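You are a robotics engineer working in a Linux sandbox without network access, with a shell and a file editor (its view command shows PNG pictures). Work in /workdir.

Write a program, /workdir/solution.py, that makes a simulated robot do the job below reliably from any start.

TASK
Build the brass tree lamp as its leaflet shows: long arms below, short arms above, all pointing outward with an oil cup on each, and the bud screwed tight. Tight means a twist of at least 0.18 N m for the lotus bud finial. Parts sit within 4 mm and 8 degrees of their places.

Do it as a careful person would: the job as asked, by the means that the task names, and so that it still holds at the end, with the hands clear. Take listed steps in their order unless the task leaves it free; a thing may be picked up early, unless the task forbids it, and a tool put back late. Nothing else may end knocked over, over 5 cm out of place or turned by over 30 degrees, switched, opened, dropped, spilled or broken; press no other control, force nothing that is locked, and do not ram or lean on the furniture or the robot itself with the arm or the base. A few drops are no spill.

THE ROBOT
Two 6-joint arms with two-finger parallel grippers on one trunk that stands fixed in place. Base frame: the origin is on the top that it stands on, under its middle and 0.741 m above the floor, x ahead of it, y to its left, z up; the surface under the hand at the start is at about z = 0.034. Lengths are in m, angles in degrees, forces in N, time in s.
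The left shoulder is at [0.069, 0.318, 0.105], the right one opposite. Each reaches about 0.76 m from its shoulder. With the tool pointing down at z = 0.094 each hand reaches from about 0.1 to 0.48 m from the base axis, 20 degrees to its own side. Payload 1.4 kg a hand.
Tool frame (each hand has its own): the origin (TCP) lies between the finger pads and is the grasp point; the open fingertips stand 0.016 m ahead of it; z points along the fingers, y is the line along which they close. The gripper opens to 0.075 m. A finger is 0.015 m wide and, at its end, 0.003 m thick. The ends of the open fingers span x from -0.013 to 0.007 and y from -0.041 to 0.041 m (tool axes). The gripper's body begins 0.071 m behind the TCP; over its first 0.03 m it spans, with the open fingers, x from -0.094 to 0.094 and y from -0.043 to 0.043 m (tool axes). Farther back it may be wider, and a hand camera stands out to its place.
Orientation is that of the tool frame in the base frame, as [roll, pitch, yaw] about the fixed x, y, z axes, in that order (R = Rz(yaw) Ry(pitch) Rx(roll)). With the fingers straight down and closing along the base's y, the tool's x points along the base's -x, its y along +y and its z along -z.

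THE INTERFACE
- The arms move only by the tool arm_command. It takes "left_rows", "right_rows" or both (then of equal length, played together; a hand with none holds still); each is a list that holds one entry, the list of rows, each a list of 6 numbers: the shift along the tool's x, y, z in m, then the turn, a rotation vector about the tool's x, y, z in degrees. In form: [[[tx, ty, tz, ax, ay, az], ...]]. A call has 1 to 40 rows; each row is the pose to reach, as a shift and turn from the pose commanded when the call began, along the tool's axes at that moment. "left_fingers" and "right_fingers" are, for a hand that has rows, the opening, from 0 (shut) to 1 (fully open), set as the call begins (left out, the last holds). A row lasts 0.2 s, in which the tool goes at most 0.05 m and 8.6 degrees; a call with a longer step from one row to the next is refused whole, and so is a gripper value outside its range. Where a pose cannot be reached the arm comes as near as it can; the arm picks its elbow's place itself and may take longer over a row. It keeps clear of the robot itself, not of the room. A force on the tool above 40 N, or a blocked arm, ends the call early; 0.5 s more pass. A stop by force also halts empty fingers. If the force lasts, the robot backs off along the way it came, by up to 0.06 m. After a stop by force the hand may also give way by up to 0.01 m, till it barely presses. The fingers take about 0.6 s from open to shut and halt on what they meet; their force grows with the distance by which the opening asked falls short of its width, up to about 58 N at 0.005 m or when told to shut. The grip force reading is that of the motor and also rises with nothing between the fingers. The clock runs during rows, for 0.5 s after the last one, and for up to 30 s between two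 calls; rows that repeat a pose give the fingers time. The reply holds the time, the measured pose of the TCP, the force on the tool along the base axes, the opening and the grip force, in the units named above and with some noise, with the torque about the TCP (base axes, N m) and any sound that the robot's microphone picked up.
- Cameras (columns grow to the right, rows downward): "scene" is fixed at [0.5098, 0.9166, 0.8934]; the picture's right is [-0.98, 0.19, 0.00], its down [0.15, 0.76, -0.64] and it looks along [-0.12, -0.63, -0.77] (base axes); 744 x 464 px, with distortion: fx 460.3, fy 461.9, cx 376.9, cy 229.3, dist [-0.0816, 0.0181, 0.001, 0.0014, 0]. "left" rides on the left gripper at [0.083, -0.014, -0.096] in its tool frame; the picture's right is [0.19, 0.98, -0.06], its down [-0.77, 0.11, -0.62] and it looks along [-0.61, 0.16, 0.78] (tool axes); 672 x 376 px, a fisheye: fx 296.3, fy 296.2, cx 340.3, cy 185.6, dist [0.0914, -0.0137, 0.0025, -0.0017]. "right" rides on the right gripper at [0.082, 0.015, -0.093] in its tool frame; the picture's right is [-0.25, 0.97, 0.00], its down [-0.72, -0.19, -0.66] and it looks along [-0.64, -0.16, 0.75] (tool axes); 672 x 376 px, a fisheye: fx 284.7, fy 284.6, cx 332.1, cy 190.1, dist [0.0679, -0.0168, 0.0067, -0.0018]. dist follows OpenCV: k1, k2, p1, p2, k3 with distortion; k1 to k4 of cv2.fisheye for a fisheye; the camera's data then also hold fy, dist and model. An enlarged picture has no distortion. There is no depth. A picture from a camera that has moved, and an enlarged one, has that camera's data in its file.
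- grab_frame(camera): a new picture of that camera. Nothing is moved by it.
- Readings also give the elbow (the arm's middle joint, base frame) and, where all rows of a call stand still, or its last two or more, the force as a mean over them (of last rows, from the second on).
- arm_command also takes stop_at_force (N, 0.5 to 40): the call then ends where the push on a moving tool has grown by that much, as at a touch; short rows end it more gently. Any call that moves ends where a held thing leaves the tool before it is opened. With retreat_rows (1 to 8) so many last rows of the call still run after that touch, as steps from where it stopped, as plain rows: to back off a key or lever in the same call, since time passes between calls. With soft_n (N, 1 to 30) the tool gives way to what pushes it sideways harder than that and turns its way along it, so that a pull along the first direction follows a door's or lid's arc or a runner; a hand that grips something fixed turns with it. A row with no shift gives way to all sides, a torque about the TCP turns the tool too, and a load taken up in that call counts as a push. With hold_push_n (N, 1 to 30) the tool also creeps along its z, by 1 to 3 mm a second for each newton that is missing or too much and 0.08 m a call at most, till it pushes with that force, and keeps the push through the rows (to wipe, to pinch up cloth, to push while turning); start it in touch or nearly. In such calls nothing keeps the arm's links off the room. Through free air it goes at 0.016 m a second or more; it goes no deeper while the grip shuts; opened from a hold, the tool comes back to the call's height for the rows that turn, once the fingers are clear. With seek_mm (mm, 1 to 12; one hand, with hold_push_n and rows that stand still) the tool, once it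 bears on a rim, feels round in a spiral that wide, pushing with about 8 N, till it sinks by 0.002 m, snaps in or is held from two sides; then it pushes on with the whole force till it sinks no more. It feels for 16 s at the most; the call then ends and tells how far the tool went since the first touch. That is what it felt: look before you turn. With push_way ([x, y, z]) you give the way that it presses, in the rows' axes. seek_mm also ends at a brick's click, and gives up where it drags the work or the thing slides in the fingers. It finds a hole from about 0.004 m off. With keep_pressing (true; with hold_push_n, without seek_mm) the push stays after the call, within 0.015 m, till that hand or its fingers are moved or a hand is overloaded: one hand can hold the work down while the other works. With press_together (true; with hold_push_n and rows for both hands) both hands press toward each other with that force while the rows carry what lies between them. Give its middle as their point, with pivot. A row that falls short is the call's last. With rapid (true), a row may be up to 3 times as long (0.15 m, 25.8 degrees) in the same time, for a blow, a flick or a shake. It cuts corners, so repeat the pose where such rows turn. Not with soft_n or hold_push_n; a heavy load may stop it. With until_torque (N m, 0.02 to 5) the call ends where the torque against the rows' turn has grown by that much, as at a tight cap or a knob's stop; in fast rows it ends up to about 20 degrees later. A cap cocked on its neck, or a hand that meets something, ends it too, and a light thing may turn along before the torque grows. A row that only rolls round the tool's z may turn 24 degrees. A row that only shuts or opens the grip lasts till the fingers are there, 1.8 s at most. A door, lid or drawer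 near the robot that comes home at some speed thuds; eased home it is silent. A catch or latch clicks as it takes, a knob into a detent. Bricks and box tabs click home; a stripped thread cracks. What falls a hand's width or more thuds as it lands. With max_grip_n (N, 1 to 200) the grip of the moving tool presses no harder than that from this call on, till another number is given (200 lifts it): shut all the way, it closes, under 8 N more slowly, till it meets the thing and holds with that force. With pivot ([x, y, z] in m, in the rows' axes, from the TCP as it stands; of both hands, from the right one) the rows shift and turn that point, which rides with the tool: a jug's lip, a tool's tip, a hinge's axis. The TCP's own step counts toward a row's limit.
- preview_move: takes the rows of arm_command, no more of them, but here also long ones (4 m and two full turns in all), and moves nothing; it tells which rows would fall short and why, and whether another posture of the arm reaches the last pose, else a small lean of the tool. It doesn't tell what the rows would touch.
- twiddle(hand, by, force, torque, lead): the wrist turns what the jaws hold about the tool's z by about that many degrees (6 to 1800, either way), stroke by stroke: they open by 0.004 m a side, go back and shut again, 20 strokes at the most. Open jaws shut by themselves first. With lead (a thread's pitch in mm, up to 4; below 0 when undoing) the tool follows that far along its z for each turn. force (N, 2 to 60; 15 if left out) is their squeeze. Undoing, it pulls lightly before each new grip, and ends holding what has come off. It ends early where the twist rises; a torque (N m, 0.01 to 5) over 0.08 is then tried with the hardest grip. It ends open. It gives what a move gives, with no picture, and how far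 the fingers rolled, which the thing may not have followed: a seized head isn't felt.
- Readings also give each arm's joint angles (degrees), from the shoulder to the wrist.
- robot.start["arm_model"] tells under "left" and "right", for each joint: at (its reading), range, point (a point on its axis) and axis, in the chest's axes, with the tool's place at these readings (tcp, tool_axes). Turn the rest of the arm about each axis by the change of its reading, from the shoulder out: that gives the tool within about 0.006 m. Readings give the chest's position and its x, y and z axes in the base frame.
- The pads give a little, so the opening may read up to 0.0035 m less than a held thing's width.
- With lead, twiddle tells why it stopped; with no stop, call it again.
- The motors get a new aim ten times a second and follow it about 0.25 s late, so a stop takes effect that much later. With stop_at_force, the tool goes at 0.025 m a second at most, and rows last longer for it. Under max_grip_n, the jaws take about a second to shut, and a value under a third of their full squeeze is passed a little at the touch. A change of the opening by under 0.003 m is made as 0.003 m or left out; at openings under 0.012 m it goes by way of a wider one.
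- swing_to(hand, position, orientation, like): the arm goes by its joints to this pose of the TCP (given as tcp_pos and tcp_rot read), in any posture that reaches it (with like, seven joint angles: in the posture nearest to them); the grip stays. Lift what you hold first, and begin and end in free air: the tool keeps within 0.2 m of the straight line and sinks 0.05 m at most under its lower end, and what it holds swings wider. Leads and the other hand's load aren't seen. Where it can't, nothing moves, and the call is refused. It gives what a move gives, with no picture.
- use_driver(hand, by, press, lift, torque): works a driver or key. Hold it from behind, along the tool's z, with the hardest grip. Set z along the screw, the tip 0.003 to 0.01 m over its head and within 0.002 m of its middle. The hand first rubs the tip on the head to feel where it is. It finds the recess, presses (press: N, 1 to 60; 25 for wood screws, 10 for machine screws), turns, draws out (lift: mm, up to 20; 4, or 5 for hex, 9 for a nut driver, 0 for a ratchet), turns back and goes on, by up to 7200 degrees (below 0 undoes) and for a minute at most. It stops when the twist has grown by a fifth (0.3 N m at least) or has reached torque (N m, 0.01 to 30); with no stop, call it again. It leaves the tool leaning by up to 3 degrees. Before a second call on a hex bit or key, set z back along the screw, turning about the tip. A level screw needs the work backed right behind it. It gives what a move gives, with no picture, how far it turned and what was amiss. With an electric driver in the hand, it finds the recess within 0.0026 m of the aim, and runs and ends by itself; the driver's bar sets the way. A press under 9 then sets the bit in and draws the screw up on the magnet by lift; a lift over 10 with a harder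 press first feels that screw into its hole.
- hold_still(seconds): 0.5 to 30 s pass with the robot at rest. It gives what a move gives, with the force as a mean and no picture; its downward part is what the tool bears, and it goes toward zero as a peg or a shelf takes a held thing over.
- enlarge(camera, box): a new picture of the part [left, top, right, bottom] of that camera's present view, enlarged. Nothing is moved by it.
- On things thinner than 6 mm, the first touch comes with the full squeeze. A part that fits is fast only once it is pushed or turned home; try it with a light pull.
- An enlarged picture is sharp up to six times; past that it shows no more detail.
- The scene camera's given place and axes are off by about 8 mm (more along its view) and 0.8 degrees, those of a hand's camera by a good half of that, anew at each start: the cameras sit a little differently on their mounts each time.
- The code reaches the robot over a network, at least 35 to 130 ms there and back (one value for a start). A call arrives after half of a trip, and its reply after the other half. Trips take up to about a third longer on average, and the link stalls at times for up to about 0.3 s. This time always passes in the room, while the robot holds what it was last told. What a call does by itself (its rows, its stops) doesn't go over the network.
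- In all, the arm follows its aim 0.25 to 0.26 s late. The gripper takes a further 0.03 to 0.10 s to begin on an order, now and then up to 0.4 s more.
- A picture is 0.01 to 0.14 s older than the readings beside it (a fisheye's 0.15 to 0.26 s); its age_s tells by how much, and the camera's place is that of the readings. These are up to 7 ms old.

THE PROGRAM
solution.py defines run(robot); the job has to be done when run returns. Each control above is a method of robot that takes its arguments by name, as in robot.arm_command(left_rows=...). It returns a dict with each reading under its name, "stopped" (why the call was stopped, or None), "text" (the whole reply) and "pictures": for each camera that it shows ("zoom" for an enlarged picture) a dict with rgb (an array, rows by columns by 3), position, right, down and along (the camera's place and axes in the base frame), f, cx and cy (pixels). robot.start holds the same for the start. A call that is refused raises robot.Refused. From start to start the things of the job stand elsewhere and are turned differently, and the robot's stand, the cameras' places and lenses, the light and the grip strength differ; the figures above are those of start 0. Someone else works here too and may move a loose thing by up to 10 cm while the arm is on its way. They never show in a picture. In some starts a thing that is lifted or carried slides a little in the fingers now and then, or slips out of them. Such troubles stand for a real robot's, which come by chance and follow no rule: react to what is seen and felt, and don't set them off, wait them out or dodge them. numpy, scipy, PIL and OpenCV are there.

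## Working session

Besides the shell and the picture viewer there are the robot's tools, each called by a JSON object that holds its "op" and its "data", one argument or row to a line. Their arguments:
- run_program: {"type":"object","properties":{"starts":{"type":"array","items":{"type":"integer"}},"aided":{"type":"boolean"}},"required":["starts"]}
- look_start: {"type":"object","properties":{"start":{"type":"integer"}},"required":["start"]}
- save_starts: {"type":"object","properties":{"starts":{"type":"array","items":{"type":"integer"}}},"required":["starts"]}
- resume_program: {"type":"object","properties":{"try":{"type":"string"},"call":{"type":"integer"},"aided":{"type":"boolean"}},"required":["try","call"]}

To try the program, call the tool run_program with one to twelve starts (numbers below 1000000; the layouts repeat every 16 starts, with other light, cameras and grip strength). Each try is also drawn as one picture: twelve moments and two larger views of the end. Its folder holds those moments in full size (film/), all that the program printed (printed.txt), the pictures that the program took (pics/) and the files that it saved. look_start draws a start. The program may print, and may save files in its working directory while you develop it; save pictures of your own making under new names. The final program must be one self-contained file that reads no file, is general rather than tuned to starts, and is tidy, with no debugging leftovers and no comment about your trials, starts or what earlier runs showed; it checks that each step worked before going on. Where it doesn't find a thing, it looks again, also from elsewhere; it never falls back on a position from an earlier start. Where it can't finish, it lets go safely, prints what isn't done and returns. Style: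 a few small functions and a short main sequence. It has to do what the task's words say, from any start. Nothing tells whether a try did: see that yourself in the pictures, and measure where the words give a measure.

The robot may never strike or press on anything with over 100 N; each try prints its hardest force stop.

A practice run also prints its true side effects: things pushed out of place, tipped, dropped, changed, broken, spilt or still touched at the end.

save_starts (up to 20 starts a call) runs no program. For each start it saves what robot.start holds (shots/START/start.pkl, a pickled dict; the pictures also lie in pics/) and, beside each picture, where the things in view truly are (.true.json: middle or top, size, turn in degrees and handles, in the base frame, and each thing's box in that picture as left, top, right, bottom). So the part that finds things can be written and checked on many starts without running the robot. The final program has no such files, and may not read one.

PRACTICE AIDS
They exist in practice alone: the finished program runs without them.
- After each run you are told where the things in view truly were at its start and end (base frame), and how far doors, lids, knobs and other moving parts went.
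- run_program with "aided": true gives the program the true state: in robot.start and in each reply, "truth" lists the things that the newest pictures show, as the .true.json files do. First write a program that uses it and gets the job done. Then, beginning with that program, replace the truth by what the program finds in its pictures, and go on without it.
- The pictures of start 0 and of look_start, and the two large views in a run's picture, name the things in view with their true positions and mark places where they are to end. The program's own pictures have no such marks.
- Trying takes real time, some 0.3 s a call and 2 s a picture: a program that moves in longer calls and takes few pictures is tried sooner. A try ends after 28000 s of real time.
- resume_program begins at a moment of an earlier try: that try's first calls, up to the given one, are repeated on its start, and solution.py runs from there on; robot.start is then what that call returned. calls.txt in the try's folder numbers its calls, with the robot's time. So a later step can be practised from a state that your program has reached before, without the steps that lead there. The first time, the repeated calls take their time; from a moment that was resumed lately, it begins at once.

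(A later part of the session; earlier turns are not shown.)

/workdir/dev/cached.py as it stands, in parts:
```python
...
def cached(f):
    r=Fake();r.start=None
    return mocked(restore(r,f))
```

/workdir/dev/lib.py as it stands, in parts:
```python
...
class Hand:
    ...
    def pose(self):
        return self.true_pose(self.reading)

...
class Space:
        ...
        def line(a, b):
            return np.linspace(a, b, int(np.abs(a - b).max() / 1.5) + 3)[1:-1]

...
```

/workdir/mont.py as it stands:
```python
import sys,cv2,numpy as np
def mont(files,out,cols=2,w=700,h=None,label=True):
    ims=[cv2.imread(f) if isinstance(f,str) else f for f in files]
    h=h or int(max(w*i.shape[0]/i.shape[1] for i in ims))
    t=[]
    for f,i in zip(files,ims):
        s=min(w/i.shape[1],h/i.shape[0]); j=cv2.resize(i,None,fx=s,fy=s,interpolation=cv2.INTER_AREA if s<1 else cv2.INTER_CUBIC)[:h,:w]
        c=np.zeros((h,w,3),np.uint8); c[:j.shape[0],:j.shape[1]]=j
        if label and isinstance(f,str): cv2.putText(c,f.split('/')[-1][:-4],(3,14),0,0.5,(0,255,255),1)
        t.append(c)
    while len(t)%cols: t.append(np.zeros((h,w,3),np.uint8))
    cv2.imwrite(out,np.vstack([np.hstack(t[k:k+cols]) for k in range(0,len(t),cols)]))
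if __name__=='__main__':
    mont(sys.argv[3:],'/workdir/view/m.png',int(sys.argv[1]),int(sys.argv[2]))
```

```bash
cd /workdir && cat src/87_clear.py src/88_screw.py src/90_main.py
```

```text
# ---------------------------------------------------------------- bringing parts within easy reach

def ease(room, points):
    """How well the hands get at places: best at half an arm's reach, away from lamp and shelf."""
    radius = cdist(points[:, :2], [hand.stand[:2, 3] for hand in room.hands]).min(1)
    return (norm((points - room.lamp[0].centre)[:, :2], axis=1).clip(0, 0.25)
            - (np.abs(radius - 0.38) - 0.08).clip(0) - (points @ room.ahead - room.edge + 0.12).clip(0))


def put_down(room, hand):
    """Lay the held part on a free spot between the places where things were first seen."""
    thing, count = hand.load, 1500
    places = (RNG.dirichlet([1, 1], count)[..., None] * RNG.choice(room.places, (count, 2))).sum(1)
    lying = [shift(-(rest @ [*thing.shape.bounds[:3], 1])[:3] * [1, 1, 0]) @ rest
             for rest in rests(thing.kind, thing.shape)]
    rest = RNG.integers(0, 2, count)
    poses = shift(places) @ turn(Z, RNG.uniform(0, 360, count)) @ np.array(lying)[rest]
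    space = Space(room, hand, -2 * MM, alone=True)
    gaps = space.clearance(moved(poses, thing.shape.balls + [0, 0, 0, 0.01]))
    costs = (effort(space, way_out(hand, poses @ hand.grip), hand.opening + TAKE) + np.where(gaps > 0, 0, np.inf)
             - 60 * gaps - 30 * ease(room, places) + 10 * rest * ("arm" not in thing.kind))
    if np.isinf(costs.min()):
        raise Setback(f"the {thing.kind} cannot be laid down as it is held")
    reach(room, hand, poses[costs.argmin()] @ hand.grip)
    let_go(hand, hand.opening + TAKE)
    thing.lost = False
    sight(room, [hand], {thing: level(thing, 3 * MM, 4, MM, 2)})


def drag(room, thing):
    """Pull a part that no hand can grip toward an easier place, with the tips of the shut fingers."""
    moves = np.vstack([length * turn(Z, ALL_ROUND)[:, :3, 0] for length in (0.04, 0.08)])
    path = shift(moves[:, None] * np.linspace(0.25, 1, 4)[:, None]) @ thing.pose
    gaps = Space(room, room.hands[0], without=[thing], alone=True).clearance(moved(path, thing.shape.balls))
    gains = ease(room, thing.centre + moves) + gaps[:, -1] + 0.1 * (gaps.min(1) > 0)
    low, options = thing.cloud[thing.cloud[:, 2] < room.height + 8 * MM] * [1, 1, 0], []
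    for i, hand in product(np.argsort(-gains)[:16:2], room.hands):
        way = unit(moves[i])
        middle = low[np.argsort(np.abs(np.cross(low - thing.cloud.mean(0), way)[:, 2]))[:len(low) // 3]]
        tips = middle - RNG.uniform(8 * MM, 35 * MM, (len(middle), 1)) * way + (room.height + 3.5 * MM) * Z
        starts = pokes(tips, 600)
        pulls = shift(np.outer([0.5, 1], moves[i] + 0.01 * way)) @ starts[:, None]
        costs = (effort(Space(room, hand, -2 * MM, alone=True), way_up(hand, shift(-0.02 * Z) @ starts, 0.06), 0)
                 + effort(Space(room, hand, -2 * MM, [thing], alone=True), pulls, 0) + 3 * starts[:, 2, 2])
        options.append((costs.min() - 40 * gains[i], hand, starts[costs.argmin()], pulls[costs.argmin(), -1]))
    cost, hand, start, end = min(options, key=first)
    if np.isinf(cost):
        raise Setback(f"no hand reaches the {thing.kind}")
    travel(room, hand.mate, PARKED)
    hand.set_fingers(0)
    travel(room, hand, hand.joints(way_up(hand, start, 0.07)[-1]))
    sight(room, [hand], {thing: level(thing, 2 * MM, 2, 0.6 * MM, 0.5)})
    thing.lost = True
    hand.settle(way_up(hand, start, 0.07)[0])
    hand.glide(start)
    hand.glide(end, way_up(hand, end, 0.07)[-1])


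def shelve(room, thing):
    """Move a part, or else the one that is in its way, to an easier place."""
    cost, hand, grip, width = best_pick(room, thing)
    if np.isinf(cost):
        cost, hand, grip, width = best_pick(bare(room, []), thing)
        if np.isfinite(cost):
            body = hand.body(hand.joints(way_out(hand, thing.pose @ grip)), width + TAKE).reshape(-1, 4)
            other = min(set(room.loose) - {thing}, key=lambda t: ball_gap(body, moved(t.pose, t.shape.balls)))
            cost, hand, grip, width = best_pick(room, other)
            thing = other if np.isfinite(cost) else thing
    if np.isinf(cost):
        return drag(room, thing)
    pick(room, hand, thing, grip, width)
    put_down(room, hand)


def bare(room, steps):
    """The room as it would be without the loose parts, and with these steps done."""
    later = copy(room)
    later.things = [thing for thing in room.things if thing not in room.loose]
    for step in steps:
        for seat in free_seats(later, step):
            later.things.append(Thing(step.kind, room.shapes[step.kind], seat[0].pose @ seat[1], seat))
    return later


def hemmed_in(room):
    """The parts that the hands would not get at, once the lamp has grown."""
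    for thing in room.loose:
        if not thing.handy:
            last = max(i for i, step in enumerate(STEPS) if step.kind == thing.kind)
            thing.handy = np.isfinite(best_pick(bare(room, STEPS[:last + 1]), thing)[0])
    return [thing for thing in room.loose if not thing.handy]
# ---------------------------------------------------------------- screwing the bud down

SNUG, TIGHT = 0.1, 0.33  # N m


def stroke(room, hand, bud):
    """Tool poses, in the foot's frame, that turn the bud through a wide arc with a steep grip."""
    space, arcs = Space(room, hand, without=[bud], alone=True), []
    for tilt in range(20, 55, 5):
        grips = (turn(Z, np.arange(720, 0, -2)) @ shift(215 * MM * room.size * Z)
                 @ turn(Y, 180 - tilt) @ shift(3 * MM * X))
        runs = ndimage.label(effort(space, room.lamp[0].pose @ grips[:, None], 0.05) < 1.2)[0]
        arcs += [(min(np.sum(runs == k), 45) - tilt / 5, grips[runs == k][:60]) for k in set(runs) - {0}]
    if not arcs:
        raise Setback("no hand can turn the bud")
    return max(arcs, key=first)[1]


def hold_down(room, hand, mate_at):
    """Press on the foot with the shut fingers, so that the lamp does not turn along."""
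    poses = pokes(apply(room.lamp[0].pose, loft(ROUND, [(60, 23)])[0] * MM * room.size))
    costs = effort(Space(room, hand, alone=True, mate_at=mate_at), way_out(hand, poses), 0) + 2 * poses[:, 2, 2]
    if np.isinf(costs.min()):
        raise Setback("no hand can hold the foot")
    hand.set_fingers(0)
    reach(room, hand, poses[costs.argmin()])
    hand.play([hand.goal] * 12, hold_push_n=10, push_way=(-hand.aim[2, :3]).tolist(), keep_pressing=True)
    hand.forget_aim()


def twist(hand, arc, gently):
    """One stroke. Gives the twist that the bud has borne."""
    hand.glide(arc[0])
    hand.set_fingers(0)
    if hand.opening < 0.02:
        raise Setback("the fingers missed the bud")
    helix, twists = shift(np.outer(np.linspace(0, -1.5 * MM, len(arc)), Z)) @ arc, [0, 0]
    if gently:
        for pose in helix:
            hand.play([pose])
            twists.append(hand.read("torque")[2])
            if min(twists[-2:]) > TIGHT:
                break
    else:
        hand.play(helix[2::3], until_torque=SNUG)
        twists = [SNUG * bool(hand.reply["stopped"])]
    hand.set_fingers(hand.opening + TAKE)
    hand.anchor()
    hand.play(arc[norm(arc - hand.pose, axis=(1, 2)).argmin()::-3])
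    return min(twists[-2:])


def screw_down(room):
    foot, bud = room.lamp[0], next(thing for thing in room.lamp if thing.kind == "bud")
    hand, place, borne = nearest_hand(room, bud.centre), bud.seat[1], 0
    grips = stroke(room, hand, bud)
    travel(room, hand, PARKED)
    hold_down(room, hand.mate, hand.joints(foot.pose @ grips[::8]))
    try:
        hand.set_fingers(WIDEST)
        travel(room, hand, hand.joints(foot.pose @ grips[0]))
        for count in range(60):
            if count % 6 == 0:
                sight(room, [hand], {bud: level(bud, 2 * MM, 0.1, 0.5 * MM, 0.3)})
            borne = twist(hand, shift((bud.centre - foot.centre) * [1, 1, 0]) @ foot.pose @ grips, borne >= SNUG)
            place[2, 3] = max(place[2, 3] - len(grips) / 180 * MM, 170 * MM * room.size)
            bud.pose[2, 3] = (foot.pose @ place)[2, 3]
            if borne > TIGHT:
                return borne
        raise Setback("the bud does not come tight")
    finally:
        hand.set_fingers(WIDEST)
        let_go(hand.mate, 0)
# ---------------------------------------------------------------- keeping track, and the job

PARTS = ["large cross", "spacer", "small cross", "bud"] + 4 * ["long arm", "short arm", "cup", "cup"]


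def missing(room):
    return list((Counter(PARTS) - Counter(thing.kind for thing in room.things)).elements())


def first_look(room):
    """Calibrate the arms on the table's grain, and find the shelf, the foot and the parts."""
    find_shelf(room)
    views = survey(room)
    room.height = calibrate(room.hands, views)
    refine_shelf(room, views)
    volume, room.shapes = Volume(room, views, table_cells(room)), make_shapes()
    find(room, views, volume, ["foot"])
    if not room.things:
        raise Setback("the lamp's foot is not to be seen")
    room.size = room.things[0].shape.size
    room.shapes = {kind: shape.sized(room.size) for kind, shape in room.shapes.items()}
    find(room, views, volume, ["large block", "small block"])
    find(room, views, Volume(room, views, table_cells(room)), PARTS)
    room.places = np.array([(*thing.centre[:2], room.height) for thing in room.things])
    room.cruise = OVER_PARTS


def look_about(room, middle, radius, count):
    """New pictures of the table round a place, and the missing parts that they show."""
    cells = table_cells(room)
    cells = cells[norm((cells - middle)[:, :2], axis=1) < radius]
    hands = [hand for hand in room.hands if radius > 0.5 or hand is nearest_hand(room, middle)]
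    for hand in room.hands:
        travel(room, hand, PARKED)
    views = scan(room, hands, cells, count)
    if missing(room):
        find(room, views, Volume(room, views, cells), missing(room))
    return views


def review_lamp(room):
    """See where the lamp stands now, and whether each part is still on its seat."""
    foot = room.lamp[0]
    views = look_about(room, foot.centre, 0.2, 6)
    top = max(room.lamp, key=lambda thing: thing.pose[2, 3] * ("cross" in thing.kind))
    for thing, slide, spin in ((foot, 0.04, 0.1), (top, 0.5 * MM, 12)):
        moved_thing = copy(thing)
        fit({moved_thing: level(thing, slide, spin, 0.1 * MM, 0.01)}, views)
        move = moved_thing.pose @ inv(thing.pose)
        for part in room.lamp * bool(moved_thing.quality > 0.15):
            part.pose = move @ part.pose
    foot.lost = False
    for part in room.lamp[1:]:
        if part.kind == "cup" or "arm" in part.kind:
            seen = copy(part)
            fit({seen: level(part, MM, 1, MM, 1)}, views, set(room.things) - {part})
            part.lost |= seen.quality < 0.3 or norm(seen.centre - part.centre) > 4 * MM
        if part.lost and not inspect(room, part):
            part.seat = None


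def inspect(room, part):
    """Whether a close look, or else another from elsewhere, shows the part on its seat."""
    eyes = []
    for _ in range(3):
        for hand in room.hands:
            travel(room, hand, vantage(room, hand, spots(part), eyes, [hand.mate.q]))
            eyes.append((hand.pose @ hand.mount)[:3, 3])
        with suppress(Setback):
            part.pose = part.seat[0].pose @ part.seat[1]
            check_seat(room, part, part.seat)
            return True
    return False


def take_stock(room):
    """Find again whatever is not where it was thought to be."""
    for hand in room.hands:
        if hand.load and room.failures % 3 == 0:
            put_down(room, hand)
    if any(thing.lost for thing in room.lamp):
        review_lamp(room)
    for thing in [thing for thing in room.loose if thing.lost]:
        room.things.remove(thing)
        look_about(room, thing.centre, 0.2, 5)


def advance(room, step):
    """Make way for the step, or else bring one more of its parts to a seat."""
    if not room.held and step.kind in missing(room):
        look_about(room, room.lamp[0].centre, 2, 10)
        if step.kind not in [thing.kind for thing in room.loose]:
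            raise Setback(f"no {step.kind} is to be seen")
    if not room.held and (things := hemmed_in(room)):
        return shelve(room, things[room.failures % len(things)])
    plan = Plan(room, step)
    if not room.held:
        picks = [(*best_pick(room, thing, plan.to_go), thing) for thing in room.loose if thing.kind == step.kind]
        cost, hand, grip, width, thing = min(picks, key=first)
        if np.isinf(cost):
            return shelve(room, picks[room.failures % len(picks)][-1])
        pick(room, hand, thing, grip, width)
    deliver(room, plan)


def work(room):
    """Do the next piece of the job. Gives whether all is done."""
    if not room.things:
        first_look(room)
    take_stock(room)
    if steps := [step for step in STEPS if free_seats(room, step)]:
        advance(room, steps[0])
    elif room.twist < TIGHT:
        room.twist = screw_down(room)
        room.lamp[0].lost = True
    else:
        return True
    return False


def run(robot):
    room = Room(robot)
    for _ in range(120):
        try:
            if room.failures > 12 or work(room):
                break
            room.failures = 0
        except (Setback, robot.Refused) as setback:
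            print(f"Setback: {setback}")
            room.failures += 1
    for hand in room.hands:
        with suppress(Setback, robot.Refused):
            if hand.load:
                put_down(room, hand)
            travel(room, hand, PARKED)
    left = Counter(PARTS) - Counter(thing.kind for thing in room.lamp)
    if left or room.twist < TIGHT:
        print(f"Not done: {''.join(f'{n} x {kind} not fitted, ' for kind, n in left.items())}"
              f"the bud's twist is {room.twist:.2f} N m.")
    else:
        print(f"The lamp is built, and the bud bore {room.twist:.2f} N m.")
```

```bash
cd /workdir && cat src/30_view.py src/58_find.py src/70_survey.py; cat dev/prelude.py dev/trace.py dev/main_c.py build.py
```

```text
# ---------------------------------------------------------------- pictures

OTHER, TABLE, WARM, BRASS = range(4)


def camera_pose(picture):
    T = shift(picture["position"])
    axes = np.c_[picture["right"], picture["down"], picture["along"]]
    T[:3, :3] = Rotation.from_matrix(axes).as_matrix()
    return T


class View:
    """A picture without distortion, with the true pose of its camera."""

    def __init__(self, hand, picture):
        self.hand, self.rgb = hand, picture["rgb"]
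        self.f, self.centre = picture["f"], np.array([picture["cx"], picture["cy"]])
        self.pose = camera_pose(picture)
        if hand:
            self.reading, self.opening = self.pose @ inv(hand.bracket), hand.opening
            self.pose = hand.true_pose(self.reading) @ hand.mount
            self.other_arm = hand.mate.body(hand.mate.q, hand.mate.opening)

    @property
    def eye(self):
        return self.pose[:3, 3]

    @property
    def tool(self):
        return self.pose @ inv(self.hand.mount)

    def project(self, points):
        p = (points - self.eye) @ self.pose[:3, :3]
        return p[..., :2] / np.maximum(p[..., 2:], MM) * self.f + self.centre

    def plan_view(self, image, origin, step, size):
        """The image laid on a level grid: [i, j] shows the point origin + step * (i, j, 0)."""
        K = np.array([[self.f, 0, self.centre[0]], [0, self.f, self.centre[1]], [0, 0, 1]])
        H = K @ inv(self.pose)[:3] @ np.c_[[0, step, 0, 0], [step, 0, 0, 0], [*origin, 1]]
        flags = cv2.WARP_INVERSE_MAP | cv2.INTER_LINEAR
        flat = cv2.warpPerspective(image, H, (int(size[1]), int(size[0])), flags=flags)
        flat[np.add.outer(H[2, 1] * np.arange(size[0]), H[2, 0] * np.arange(size[1])) < -H[2, 2]] = 0
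        return flat

    @cached_property
    def fingers(self):
        """The pixels that the camera's own gripper covers."""
        mask = np.zeros(self.rgb.shape[:2], np.uint8)
        spheres = moved(self.tool, self.hand.gripper(self.opening)[:2 * len(FINGER)])
        rim = unit(grid(*[[-1, 0, 1]] * 3).reshape(-1, 3))
        for finger in np.split(spheres, 2):
            for a in np.arange(0, len(finger), 8):
                some = finger[a:a + 20]
                pixels = self.project(some[:, None, :3] + (some[:, None, 3:] + MM) * rim)
                cv2.fillConvexPoly(mask, cv2.convexHull(pixels.reshape(-1, 2).astype(np.int32)), 1)
        return mask > 0

    def tint(self):
        """Redness + i * yellowness of each pixel, as logarithms of colour ratios."""
        log = np.log(cv2.GaussianBlur(self.rgb.astype(np.float32), (0, 0), 1) + 6)
        return log @ np.array([1, 1j - 1, -1j], np.complex64)

    @cached_property
    def colours(self):
        """Each pixel's class: OTHER, TABLE, WARM (wood, or brass in shade or glare) or BRASS."""
        tint = self.tint() - self.hand.grey
        turned = tint / self.hand.table_hue
        warm = (turned.imag > 0.13) & (tint.real > -0.02)
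        table = (np.abs(turned.imag) < 0.1) & (turned.real > 0.07)
        return np.select([warm & (tint.imag > 0.52), warm, table], [BRASS, WARM, TABLE]).astype(np.uint8)

    def mask_wood(self, corners):
        """Count as table whatever is no yellower than the wooden block that it is seen against."""
        mask = np.zeros(self.colours.shape, np.uint8)
        cv2.fillConvexPoly(mask, cv2.convexHull(self.project(corners).clip(-9999, 9999).astype(np.int32)), 1)
        mask = (cv2.dilate(mask, np.ones((5, 5))) > 0) & (self.colours >= WARM)
        if mask.sum() > 3000:
            yellow = self.tint().imag[mask]
            self.colours[mask] = np.where(yellow > np.median(yellow) + 0.07, BRASS, TABLE)
            vars(self).pop("distance_maps", None)

    def pixel(self, image, pixels):
        """The image's values at the pixels; beyond its border, those of the border."""
        x, y = np.moveaxis(np.clip(pixels + 0.5, 0, np.array(self.rgb.shape[1::-1]) - 1).astype(int), -1, 0)
        return image[y, x]

    @cached_property
    def filled(self):
        return cv2.erode(np.uint8(self.rgb.any(2)), np.ones((9, 9)), borderValue=0) > 0

    def shows(self, points):
        """Whether each point is in the picture, with no part of the robot in front of it."""
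        spheres = moved(self.tool, self.hand.gripper(self.opening)[:2 * len(FINGER) + len(PALM)])
        hidden = behind(np.vstack([spheres, self.other_arm]), points, self.eye)
        return self.pixel(self.filled, self.project(points)) & ~hidden

    @cached_property
    def edges(self):
        """The picture's edge points, to a fraction of a pixel, and twice their normals' angles."""
        image = 60 * np.log(cv2.GaussianBlur(self.rgb.astype(np.float32), (0, 0), 1.1) + 20)
        image -= 0.65 * image.mean(2, keepdims=True)
        square = ((cv2.Scharr(image, -1, 1, 0) + 1j * cv2.Scharr(image, -1, 0, 1))**2).sum(2)
        strength = np.sqrt(np.abs(square))
        y, x = np.nonzero(strength > 3.2 * np.median(strength[::5, ::5]) + 5)
        top, way = strength[y, x], np.sqrt(square[y, x]) / strength[y, x]
        before, after = (ndimage.map_coordinates(strength, [y + k * way.imag, x + k * way.real], order=1)
                         for k in (-1, 1))
        peak = (top > before) & (top >= after)
        spots = (x + 1j * y + way * (before - after) / (before + after - 2 * top - 1e-6) / 2)[peak]
        return np.c_[spots.real, spots.imag], np.angle(square[y, x][peak])

    @cached_property
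    def edge_tree(self):
        spots, angles = self.edges
        return cKDTree(np.c_[spots, 6 * np.cos(angles), 6 * np.sin(angles)])

    def nearest_edges(self, pixels, normals):
        """How far along each normal a like edge lies, and whether there is one."""
        spots, angles = self.edges
        own = 2 * np.arctan2(normals[:, 1], normals[:, 0])
        i = self.edge_tree.query(np.c_[pixels, 6 * np.cos(own), 6 * np.sin(own)])[1]
        miss = ((spots[i] - pixels) * normals).sum(1)
        return miss, (norm(spots[i] - pixels, axis=1) < np.abs(miss) + 2) & (np.cos(angles[i] - own) > 0.7)

    @cached_property
    def distance_maps(self):
        spots, angles = self.edges
        x, y = np.clip(spots + 0.5, 0, np.array(self.rgb.shape[1::-1]) - 1).astype(int).T
        maps = np.ones((8, *self.rgb.shape[:2]), np.uint8)
        for k, image in enumerate(maps):
            alike = np.cos(angles - k * np.pi / 4) > 0.75
            image[y[alike], x[alike]] = 0
            image[:] = np.minimum(2 * cv2.distanceTransform(image, cv2.DIST_L2, 3), 255)
        inside, outside = (cv2.distanceTransform(m.astype(np.uint8), cv2.DIST_L2, 3)
                           for m in (self.colours >= WARM, self.colours < WARM))
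        return maps, np.clip(outside - inside, -100, 100).astype(np.int8)

    def distances(self, pixels, normals):
        """Pixels to the nearest edge with about that normal, and to the brass (below 0 on it)."""
        maps, brass = self.distance_maps
        k = np.round(np.arctan2(normals[:, 1], normals[:, 0]) * 8 / np.pi).astype(int) % 8
        x, y = np.moveaxis(np.clip(pixels + 0.5, 0, np.array(self.rgb.shape[1::-1]) - 1).astype(int), -1, 0)
        return maps[k, y, x] / 2, brass[y, x]


def learn_colours(hand, views):
    """How this camera shows grey, from its fingers, and the table, the commonest reddish hue."""
    inner = cv2.erode((views[0].fingers & views[0].filled).astype(np.uint8), np.ones((35, 35))) > 0
    greys, tints = zip(*[(tint[inner], tint[::9, ::9]) for tint in map(View.tint, views)])
    hand.grey = np.median(np.real(greys)) + 1j * np.median(np.imag(greys))
    tints = np.array(tints) - hand.grey
    counts, hues = np.histogram(np.angle(tints[(np.abs(tints) > 0.12) & (tints.imag < 0.25)]), 40, (-0.9, 0.75))
    hand.table_hue = np.exp(1j * hues[ndimage.gaussian_filter1d(counts, 1.5).argmax()] + 0.02j)
# ---------------------------------------------------------------- finding things on the table

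# How each kind may rest on the table: its tilts about its own x and then about the level y.
RESTS = {"foot": [(0, 0)], "large block": [(0, 0), (90, 0)], "small block": [(0, 0), (90, 0)],
         "large cross": [(0, 0), (90, 45), (90, 0)], "small cross": [(0, 0), (90, 45), (90, 0)],
         "long arm": [(88, -4), (-88, -4), (0, 0)], "short arm": [(88, -6), (-88, -6), (0, 0)],
         "cup": [(0, 0), (72, 0), (180, 0)], "spacer": [(0, 0), (81, 0)], "bud": [(82, 0), (0, 0)]}
VOXEL = np.array([2, 2, 4]) * MM


def rests(kind, shape):
    for tilt, lean in RESTS[kind]:
        rest = turn(Y, lean) @ turn(X, tilt)
        yield shift(-apply(rest, shape.skin)[:, 2].min() * Z) @ rest


class Volume:
    """A grid over the table that holds how brassy each place looks, averaged over the views."""

    def __init__(self, room, views, cells):
        self.corner = np.r_[cells.min(0)[:2] - 0.02, room.height + VOXEL[2] / 2]
        size = np.ceil((np.ptp(cells, axis=0)[:2] + 0.04) / VOXEL[:2]).astype(int)
        sums = np.zeros((24, *size, 2), np.float32)
        for view, block in product(views, [thing for thing in room.things if "block" in thing.kind]):
            view.mask_wood(apply(block.pose, block.shape.edges[:, 0]))
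        for view in views:
            rays = (grid(*map(np.arange, view.rgb.shape[:2]))[..., ::-1] - view.centre) / view.f
            steep = -(rays @ view.pose[2, :2] + view.pose[2, 2]) / np.sqrt(1 + (rays**2).sum(2))
            weight = ((steep - 0.25).clip(0)**2 * (view.filled & ~view.fingers)
                      * np.where(view.colours == OTHER, 0.3, 1))
            image = np.float32(np.dstack([weight * np.array([0, 0, 0.55, 1])[view.colours], weight]))
            for k, layer in enumerate(sums):
                layer += view.plan_view(image, self.corner + k * VOXEL * Z, VOXEL[0], size)
        self.value = np.moveaxis(sums[..., 0] / (sums[..., 1] + 0.02), 0, 2).copy()

    def steps(self, offsets):
        """How far apart in the flattened grid places are that differ by the offsets."""
        return np.rint(offsets / VOXEL).astype(int) @ self.value.strides // self.value.itemsize

    def at(self, points):
        return self.value.take(self.steps(points - self.corner), mode="clip")

    def matches(self, shape, rest, spots):
        """Poses of a shape, resting so with a middle point on each spot and turned as fits best
        there, and by how much the inside of each is brassier than its surroundings."""
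        inside = apply(rest, shape.cloud)
        inside = inside[inside[:, 2] < 0.09]
        count, off = (80, 7 * MM) if shape.bounds[3] < 0.08 else (250, 18 * MM)
        around = RNG.choice(inside, 4000) + unit(RNG.normal(size=(4000, 3)) * [1, 1, 0]) * off
        around = around[cKDTree(inside).query(around)[0] > 0.65 * off][:2 * count]
        around = around[~shape.hides(apply(inv(rest), around), inv(rest)[:3, 2])][:count]
        middle = inside[norm(inside - inside.mean(0), axis=1).argmin()]
        spots = spots[self.at(spots + middle * Z) > 0.3]
        turns = turn(Z, np.arange(0, 360, 9)) @ shift(-middle * [1, 1, 0])
        pattern = apply(turns, np.vstack([RNG.choice(inside, len(around)), around])) - VOXEL * Z / 2
        origins = self.steps(spots + VOXEL * Z / 2 - self.corner)
        signs = np.repeat(np.float32([1, -1]), len(around)) / len(around)
        scores = np.array([signs @ self.value.take(p[:, None] + origins, mode="clip") for p in self.steps(pattern)])
        return shift(spots) @ turns[scores.argmax(0)] @ rest, scores.max(0)


def leeway(frame, *sizes):
    """Moves by which a thing may be off, of these sizes along and about a frame's axes."""
    return unscrew(frame @ screw(np.diag(sizes) / 100) @ inv(frame)) * 100


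def level(thing, slide, spin, lift, tilt):
    centre = shift(thing.shape.bounds[:3])
    centre[:3, :3] = thing.pose[:3, :3].T
    return leeway(centre, slide, slide, lift, tilt, tilt, spin)


def best_views(thing, views, count):
    """The views that show the thing best, from different sides."""
    points = thing.skin[::len(thing.skin) // 30]
    rays = np.array([view.eye for view in views]) - points.mean(0)
    worth = [np.mean(v.shows(points) & (v.pixel(v.colours, v.project(points)) != OTHER)) for v in views]
    worth, chosen = np.power(worth, 4) / norm(rays, axis=1)**2, []
    while len(chosen) < count and worth.max() > 0.2:
        chosen.append(views[worth.argmax()])
        worth *= norm(unit(rays) - unit(rays[worth.argmax()]), axis=1).clip(0, 0.6) / 0.6
    return chosen


def overlaps(thing, others):
    points = thing.skin[::len(thing.skin) // 80]
    near = [other.skin[::4] for other in others if norm((other.pose - thing.pose)[:3, 3]) < 0.25]
    return bool(near) and np.mean(cdist(points, np.vstack(near)).min(1) < 4 * MM) > 0.2


def guesses(room, volume, kinds):
    """Where the brass in the volume suggests things of the kinds."""
    places = volume.corner * [1, 1, 0] + grid(*map(np.arange, volume.value.shape[:2]), [0])[:, :, 0] * VOXEL
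    volume.value[places @ room.ahead > room.edge - 2 * MM] = 0
    for known in room.things:
        if "block" not in known.kind:
            low = known.cloud[known.cloud[:, 2] < room.height + 0.035] * [1, 1, 0]
            volume.value[cKDTree(low).query(places, distance_upper_bound=3 * MM)[0] < 1] = 0
    spots = places[volume.value.max(2) > 0.3] + room.height * Z
    for kind in dict.fromkeys(kinds):
        shape, ranked = room.shapes[kind], []
        for rest in rests(kind, shape):
            poses, scores = volume.matches(shape, rest, thin(spots, np.ptp(shape.skin) / 35))
            centres = apply(poses, shape.bounds[None, :3])[:, 0]
            for _ in range(kinds.count(kind) + 2):
                if len(scores) and scores.max() > 0.1:
                    ranked.append((scores.max(), Thing(kind, shape, poses[scores.argmax()])))
                    scores[norm(centres - centres[scores.argmax()], axis=1) < 0.6 * shape.bounds[3]] = 0
        yield from (thing for _, thing in sorted(ranked, key=lambda r: -r[0])[:kinds.count(kind) + 3])


def fit_guess(thing, views, others):
    """The foot gives the size of all things. The volume does not show how its post is turned."""
    if "block" in thing.kind:
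        fit({thing: level(thing, 8 * MM, 5, MM, 0.2)}, views, others)
    elif thing.kind == "foot":
        fit({thing: level(thing, 5 * MM, 0.1, MM, 0.2)}, views, others, 0.04)
        turned = [Thing("foot", thing.shape, thing.pose @ turn(Z, angle)) for angle in range(0, 90, 15)]
        for foot in turned:
            fit({foot: level(foot, MM, 5, MM, 0.2)}, views, others, 0.005)
        return max(turned, key=lambda foot: foot.quality)
    else:
        fit({thing: level(thing, 3 * MM, 20 if "cross" in thing.kind else 5, MM, 2)}, views, others)
    return thing


def find(room, views, volume, kinds):
    """Add to the room those things of the kinds that the views show, the clearest first."""
    kinds = list(kinds)
    for least in (0.6, 0.5, 0.4, 0.33):
        tried = [fit_guess(thing, chosen, room.things) for thing in guesses(room, volume, kinds)
                 if not overlaps(thing, room.things) and (chosen := best_views(thing, views, 4))]
        for thing in sorted(tried, key=lambda thing: -thing.quality):
            if thing.kind in kinds and thing.quality > least and not overlaps(thing, room.things):
                room.things.append(thing)
                kinds.remove(thing.kind)
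# ---------------------------------------------------------------- the first look round

def find_shelf(room):
    """The shelf's front is the longest line where the table meets something yellow."""
    height, width = room.robot.start["pictures"]["scene"]["rgb"].shape[:2]
    view = View(None, room.robot.enlarge(camera="scene", box=[0, 0, width, height])["pictures"]["zoom"])
    image = cv2.GaussianBlur(view.rgb.astype(np.float32), (0, 0), 1)
    points = grid(np.arange(0.2, 0.8, 0.005), np.arange(-0.9, 0.9, 0.01), [0])[:, :, 0]
    lines = []
    for angle in range(-70, 71):
        pixels = view.project(apply(turn(Z, angle), points)).astype(np.float32)
        red, green, blue = cv2.split(cv2.blur(cv2.remap(image, pixels, None, cv2.INTER_LINEAR), (1, 5)))
        step = np.clip((red - blue)[6:] - (red - blue)[:-6], 0, 40) * (red > 1.1 * green)[:-6]
        lines.append((step.sum(1).max(), angle, points[step.sum(1).argmax(), 0, 0]))
    _, angle, room.edge = max(lines)
    room.ahead = turn(Z, angle)[:3, 0]


def refine_shelf(room, views):
    """Place the shelf's front where the hand cameras see the table end."""
    along = np.cross(Z, room.ahead)
    marks = grid(np.arange(-0.07, 0.07, MM), np.arange(-0.8, 0.8, 0.01))
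    points = marks @ [room.ahead, along] + room.edge * room.ahead + room.height * Z
    table = sum(v.pixel(np.int8((v.colours == TABLE) & v.filled), v.project(points)) for v in views)
    steps = table[:-4] - table[4:]
    lines = []
    for slope in np.arange(-0.05, 0.05, 0.001):
        sums, bins = np.histogram(marks[2:-2] @ [1, -slope], 100, (-0.05, 0.05), weights=1.0 * steps)
        lines.append((sums.max(), bins[sums.argmax()], slope))
    _, offset, slope = max(lines)
    room.ahead, room.edge = unit(room.ahead - slope * along), (room.edge + offset) / np.hypot(1, slope)


def table_cells(room):
    cells = grid(np.arange(-0.1, 0.95, 0.04), np.arange(-0.8, 0.8, 0.04), [room.height]).reshape(-1, 3)
    past = cells @ room.ahead - room.edge
    reach = cdist(cells, [hand.stand[:3, 3] for hand in room.hands]).min(1)
    return cells[(past < 0.02) & (past > -0.6) & (reach < 0.82)]


def outlooks(room, hand, cells, seen, count):
    """Unlike postures to look at the table from, chosen for the cells that were seen least."""
    q = RNG.uniform([-100, -55, -65, 0, -70, -112], [100, 65, 60, 84, 70, 112], (60000, 6))
    cameras = hand.tool(q) @ hand.mount
    q = q[(cameras[:, 2, 2] < -0.3) & (np.abs(cameras[:, 2, 3] - 0.34) < 0.07)][:2500]
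    q = q[Space(room, hand, room.cruise).gap(q) > 0.02]
    cameras = hand.tool(q) @ hand.mount
    x, y, z = np.moveaxis(apply(inv(cameras), cells), -1, 0)
    distance = np.sqrt(x * x + y * y + z * z)
    cover = (cameras[:, 2, 3:] / distance - 0.5).clip(0, 0.3) / 0.3
    cover *= (y > -0.7 * z) & (y < 0.1 * z) & (np.abs(x) < 1.3 * z)
    goals = []
    for _ in range(count):
        best = (cover @ 0.5**seen * cdist(q, [hand.q, *goals]).min(1).clip(0, 60)).argmax()
        goals.append(q[best])
        seen += cover[best]
    return goals


def scan(room, hands, cells, count):
    """So many pictures of the cells from each of the hands."""
    seen, views = np.zeros(len(cells)), []
    for hand in hands:
        goals = outlooks(room, hand, cells, seen, count)
        while goals:
            with suppress(Setback):
                travel(room, hand, goals.pop(np.abs(goals - hand.q).sum(1).argmin()))
                views.append(hand.look_round())
        travel(room, hand, PARKED)
    if len(views) < 0.6 * count * len(hands):
        raise Setback("the arms find no way to look at the table")
    return views


def survey(room):
    for hand in room.hands:
        hand.anchor()
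        hand.sweep(hand.q + [0, -12, -10, 0, 0, 0])
        hand.sweep([hand.q[0], *PARKED[1:]])
    views = scan(room, room.hands, table_cells(room), 13)
    for hand in room.hands:
        learn_colours(hand, [view for view in views if view.hand is hand])
    return views
import time,pickle,os,sys
np.set_printoptions(precision=2,suppress=True,linewidth=200)
def restore(robot,f=None):
    c=pickle.load(open(f"/workdir/cache/{f or os.getcwd().split('start')[-1]}.pkl",'rb'))
    if robot.start is None: robot.start=c['start']
    room=Room(robot);room.height,room.ahead,room.edge,room.size=c['height'],c['ahead'],c['edge'],c['size'];room.cruise=OVER_PARTS
    room.shapes={k:s.sized(room.size) for k,s in make_shapes().items()}
    room.things=[Thing(k,room.shapes[k],T) for k,T in c['things']]
    for h,(e,g,t) in zip(room.hands,c['hands']): h.set_errors(e);h.grey,h.table_hue=g,t
    return room
def rise(room):
    for hand in room.hands:
        hand.anchor();hand.sweep(hand.q + [0, -12, -10, 0, 0, 0]);hand.sweep([hand.q[0], *PARKED[1:]])
    for hand in room.hands: travel(room,hand,PARKED)
def save_state(room,name):
    ix={t:i for i,t in enumerate(room.things)}
    pickle.dump(([(t.kind,t.pose,t.seat and (ix[t.seat[0]],t.seat[1]),t.lost) for t in room.things],[(ix.get(h.load),h.grip,h.opening,h.bracket,h.lens,h.errors,h.grey,h.table_hue) for h in room.hands],(room.height,room.ahead,room.edge,room.size),{k:v for k,v in room.hands[0].reply.items() if k!='pictures'}),open(name,'wb'))
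def load_state(robot,path):
    ts,hs,r,reply=pickle.load(open(path,'rb'))
    robot.start=dict(robot.start or reply,pictures={'left':hs[0][4],'right':hs[1][4]})
    room=Room(robot);room.height,room.ahead,room.edge,room.size=r;room.cruise=OVER_PARTS
    room.shapes={k:s.sized(room.size) for k,s in make_shapes().items()}
    room.things=[Thing(t[0],room.shapes[t[0]],t[1]) for t in ts]
    for t,(_,_,s,l) in zip(room.things,ts): t.seat=s and (room.things[s[0]],s[1]);t.lost=l
    for h,(l,h.grip,h.opening,h.bracket,_,e,h.grey,h.table_hue) in zip(room.hands,hs):
        h.set_errors(e);h.load=None if l is None else room.things[l];h.forget_aim()
        back=(h.bracket@[0,0,-.014,1])[:3]/MM;h.palm=np.vstack([PALM,balls(back,back,21),balls(back,(-15,0,-135),11)])
    return room
LOG=open('log.txt','w');T0=time.time();NPIC=[0];NFIT=[0]
def log(*a): print('%4.0f'%(time.time()-T0),*a,file=LOG,flush=True)
_vinit=View.__init__
def vinit(self,hand,picture): _vinit(self,hand,picture);self.picture=picture
View.__init__=vinit
_fit=fit
def pack(t): return (t.kind,t.pose,t.shape.size)
def fit(spreads,views,others=(),sizes=0):
    if sys._getframe(1).f_code.co_name=='fit_guess': return _fit(spreads,views,others,sizes)
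    pre=[(pack(t),s) for t,s in spreads.items()]
    _fit(spreads,views,others,sizes);NFIT[0]+=1
    vs=[dict(name=v.hand.name,rgb=cv2.imencode('.png',v.rgb)[1],f=v.f,centre=v.centre,pose=v.pose,opening=v.opening,other_arm=v.other_arm,hand=(v.hand.mount,v.hand.palm,v.hand.grey,v.hand.table_hue)) for v in views]
    pickle.dump((pre,[(t.pose,t.quality) for t in spreads],[pack(t) for t in others if t not in spreads],vs),open(f'fit{NFIT[0]}.pkl','wb'))
    log(f'  fit{NFIT[0]}',*[f'{t.kind} q{t.quality:.2f} {np.round((t.pose-p[1])[:3,3]*1e3,1)} {np.round(unscrew(t.pose@inv(p[1]))[3:],1)}' for t,(p,_) in zip(spreads,pre)])
def traced(f):
    def g(*a,**k):
        log(f.__name__,*[getattr(x,'name',None) or getattr(x,'kind','') for x in a if hasattr(x,'name') or hasattr(x,'kind')])
        return f(*a,**k)
    return g
for _n in 'pick hand_over insert put_down drag screw_down review_lamp inspect look_about shelve first_look'.split():
    if _n in globals(): globals()[_n]=traced(globals()[_n])
_glide=Hand.glide
def glide(self,*goals,**k):
    _glide(self,*goals,**k);c=sys._getframe(1).f_code.co_name
    log('    glide',c,np.round((self.pose-goals[-1])[:3,3]*1e3,1),np.round(unscrew(self.pose@inv(goals[-1]))[3:],1),'z%.1f'%(self.pose[2,3]*1e3),'F',self.read('ft_force'),'T',self.read('torque'))
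Hand.glide=glide
_sf=Hand.set_fingers
def sf(self,o,**k): _sf(self,o,**k);log('    fingers',self.name,'%.1f -> %.1f'%(o*1e3,self.opening*1e3),self.read('grip_force'),'F',self.read('ft_force'))
Hand.set_fingers=sf
_cmd=Hand.command
def cmd(self,aims,**k):
    try: _cmd(self,aims,**k)
    finally:
        extra=[l for l in self.reply['text'].split('\n') if l and not l.startswith(('left_','right_','time_s','chest','left joints','right joints'))]
        if extra: log('    TEXT',extra,self.q.round(1).tolist(),self.mate.q.round(1).tolist())
Hand.command=cmd
_setback=Setback.__init__
def sbi(self,*a): _setback(self,*a);log('SETBACK',*a)
Setback.__init__=sbi
_run=run
def run(robot):
    global Room,first_look
    room=restore(robot);things=room.things;Room=lambda r:room
    room.places=np.array([(*t.centre[:2],room.height) for t in things])
    rise(room)
    _run(robot)
import glob,sys
body='\n\n'.join(open(f).read().rstrip('\n')+'\n' for f in sorted(glob.glob('/workdir/src/*.py')))
open('/workdir/dev/lib.py','w').write(body)
if sys.argv[1:]!=['lib']:
    open('/workdir/solution.py','w').write(body+''.join('\n\n'+open(f).read() for f in sys.argv[1:]))
```

```bash
cd /workdir && cat dev/dry.py dev/mock.py dev/cached.py dev/all.sh dev/ed.py dev/maps.py; ls runs | tail -12; df -h /workdir | tail -1
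```

```text
"""dry run of solution.py on the kinematic mock, without vision"""
from cached import *
import os,traceback
for f in sys.argv[1:]:
    os.makedirs(f'/tmp/dry_start{f}',exist_ok=True);os.chdir(f'/tmp/dry_start{f}')
    G={};exec(compile(open('/workdir/solution.py').read(),'/workdir/solution.py','exec'),G)
    def sight(room,hands,spreads,p=None):
        for t in spreads: t.lost=False
    def grasp(hand,thing,w,**k): hand.set_fingers(w);hand.grip=inv(thing.pose)@hand.pose
    def review(room):
        for t in room.lamp: t.lost=False
    _drag=G['drag'];_gl=G['Hand'].glide;last=[]
    def gl(self,*g,**k):
        last[:]=[(g[0]-self.goal)[:3,3]];_gl(self,*g,**k)
    G['Hand'].glide=gl
    def drag(room,t):
        _drag(room,t);t.lost=False;t.pose=shift(last[0]*.7)@t.pose;G['log']('dragged',last[0])
    def twist(h,arc,g): h.glide(arc[0]);h.play(arc[::3]);return .4
    def look(*a): raise SystemExit('missing')
    G.update(sight=sight,grasp=grasp,review_lamp=review,drag=drag,twist=twist,look_about=look)
    m=Mock(pickle.load(open(f'/workdir/cache/{f}.pkl','rb'))['start']);t0=time.process_time()
    try: G['run'](m)
    except SystemExit as e: print(e)
    except Exception: traceback.print_exc()
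    L=open('log.txt').read()
    print('==',f,'cpu %.0f'%(time.process_time()-t0),'calls',m.calls,'rows',m.rows,{k:L.count(' '+k+' ')-L.count('glide '+k) for k in 'pick hand_over insert put_down drag'.split()},flush=True)
from off import *
class Mock:
    Refused=type("Refused",(Exception,),{})
    """kinematic stand-in: reaches every row exactly"""
    def __init__(s,start):
        s.start=start;s.state=dict(start,stopped=None,text='');s.rows=0;s.calls=0
    def T(s,n):
        T=shift(np.array(s.state[n+'_tcp_pos'],float));T[:3,:3]=Rotation.from_euler('xyz',s.state[n+'_tcp_rot'],degrees=True).as_matrix();return T
    def arm_command(s,**k):
        s.calls+=1
        for n in ('left','right'):
            if n+'_rows' in k:
                R=screw(k[n+'_rows'][0]);s.rows+=len(R);assert len(R)<=40
                st=unscrew(inv(np.concatenate([np.eye(4)[None],R[:-1]]))@R);m=3 if k.get('rapid') else 1
                assert norm(st[:,:3],axis=1).max()<.05*m and norm(st[:,3:],axis=1).max()<8.6*m,st
                T=s.T(n)@R[-1];s.state=dict(s.state,**{n+'_tcp_pos':T[:3,3],n+'_tcp_rot':Rotation.from_matrix(T[:3,:3]).as_euler('xyz',degrees=True)})
                if n+'_fingers' in k: s.state[n+'_opening']=k[n+'_fingers']*.075
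        return s.state
    def swing_to(s,**k): return s.state
    def hold_still(s,**k): return s.state
def mocked(room):
    room.robot=Mock(room.robot.start)
    for h in room.hands: h.robot=room.robot
    return room
from mock import *
exec(open('/workdir/dev/prelude.py').read())
def cached(f):
    r=Fake();r.start=None
    return mocked(restore(r,f))
#!/bin/bash
# usage: all.sh script.py  -> runs over all surveyed starts in two processes
export OMP_NUM_THREADS=1 OPENBLAS_NUM_THREADS=1
python3 $1 ${A:-6 12 16 17 18 19 20 21} > /tmp/o1 2>&1 & python3 $1 ${B:-23 24 26 27 29 30 31} > /tmp/o2 2>&1; wait; cat /tmp/o1 /tmp/o2
def sub(p,*pairs):
    p='/workdir/'+p;s=open(p).read()
    for a,b in pairs:
        assert a in s,(p,a)
        s=s.replace(a,b)
    open(p,'w').write(s)
def cut(p,a,b,new):
    p='/workdir/'+p;s=open(p).read();i=s.index(a);j=s.index(b,i+1) if b else len(s)
    open(p,'w').write(s[:i]+new+s[j:])
from cached import *
def draw(room,marks=(),k=560,label=''):
    im=np.full((int(1.0*k),int(1.5*k),3),255,np.uint8)
    px=lambda p:np.stack([(.78-p[...,1])*k,(.9-p[...,0])*k],-1).astype(np.int32)
    a=np.cross(Z,room.ahead);cv2.line(im,*[tuple(map(int,px(room.ahead*room.edge+s*a))) for s in(-2,2)],(150,100,0),2)
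    for h in room.hands:
        c=tuple(map(int,px(h.stand[:3,3])));cv2.circle(im,c,int(.066*k),(0,0,0),1);cv2.circle(im,c,int(.7*k),(200,200,200),1)
    for i,t in enumerate(room.things):
        col=(255,0,0) if t in marks else (190,190,150) if 'block' in t.kind else (0,0,200) if t in room.lamp else (0,130,0)
        u=px(t.skin).clip(0,np.array(im.shape[1::-1])-1);im[u[:,1],u[:,0]]=col
    for i,t in enumerate(room.things):
        if t in marks: cv2.putText(im,'%d:%.3f'%(i,min(norm((t.centre-h.stand[:3,3])[:2]) for h in room.hands)),tuple(map(int,px(t.centre)+[8,-8])),0,.5,(0,0,0),1)
    cv2.putText(im,label,(5,30),0,1,(0,0,0),2);return im
if __name__=='__main__':
    for f in sys.argv[1:]:
        room=cached(f);cv2.imwrite(f'/tmp/map{int(f):02d}.png',draw(room,hemmed_in(room),label=f)[...,::-1])
023_start18
023_start23
024_start23
025_start23
026_start23
027_start23
028_start23
029_start12
029_start16
029_start17
029_start18
029_start20
/dev/vda        252G  5.6G   76G   7% /
```

```bash
cd /workdir/dev && export OMP_NUM_THREADS=1 && cat > zmap.py <<'E'
from cached import *
def zdraw(room,t,k=1300,label='',extra=()):
    n=520;im=np.full((n,n,3),255,np.uint8);c=t.centre
    px=lambda p:np.stack([n/2-(p[...,1]-c[1])*k,n*.35-(p[...,0]-c[0])*k],-1).astype(np.int32)
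    a=np.cross(Z,room.ahead);cv2.line(im,*[tuple(map(int,px(room.ahead*room.edge+s*a))) for s in(-2,2)],(150,100,0),2)
    for h in room.hands:
        for r in (.6,.65,.7,.75): cv2.circle(im,tuple(map(int,px(h.stand[:3,3]))),int(r*k),(200,200,200) if r!=.7 else (120,120,255),1)
    for o in sorted(room.things,key=lambda o:'block' not in o.kind):
        col=(255,0,0) if o is t else (210,210,170) if 'block' in o.kind else (0,0,200) if o in room.lamp else (0,130,0)
        for u in px(o.skin): cv2.circle(im,tuple(map(int,u)),1,col,-1)
    for p in extra: cv2.polylines(im,[px(np.array(p))],False,(200,0,200),2);cv2.circle(im,tuple(map(int,px(np.array(p[0])))),4,(0,0,0),-1)
    cv2.putText(im,label,(5,30),0,.8,(0,0,0),2);cv2.rectangle(im,(0,0),(n-1,n-1),(0,0,0));return im
def far(room): return max(room.loose,key=lambda t:min(norm((t.centre-h.stand[:3,3])[:2]) for h in room.hands))
if __name__=='__main__':
    for f in sys.argv[1:]:
        room=cached(f);t=far(room);cv2.imwrite(f'/tmp/z{int(f):02d}.png',zdraw(room,t,label=f+' '+t.kind)[...,::-1])
        print(f,t.kind,'h %.3f'%room.height,'size %.3f'%room.size,(t.pose[:3,2]).round(2))
E
rm -f /tmp/z??.png; python3 zmap.py 6 16 17 19 21 23 24 29 31 && python3 mont.py 3 520 /tmp/z??.png
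```

```text
6 long arm h -0.007 size 1.006 [-0.98  0.18  0.06]
16 long arm h -0.001 size 0.937 [-0.89  0.45  0.06]
17 long arm h -0.008 size 1.039 [0.06 0.06 1.  ]
19 cup h -0.002 size 0.946 [-0.02 -0.01  1.  ]
21 cup h -0.005 size 0.928 [-0.01 -0.01  1.  ]
23 long arm h -0.009 size 0.965 [0.87 0.49 0.04]
24 long arm h -0.008 size 1.014 [-0.78  0.63  0.06]
29 large cross h -0.006 size 1.009 [-0.01 -0.    1.  ]
31 long arm h -0.004 size 1.062 [-0.76 -0.65  0.06]
python3.13: can't open file '/workdir/dev/mont.py': [Errno 2] No such file or directory
```

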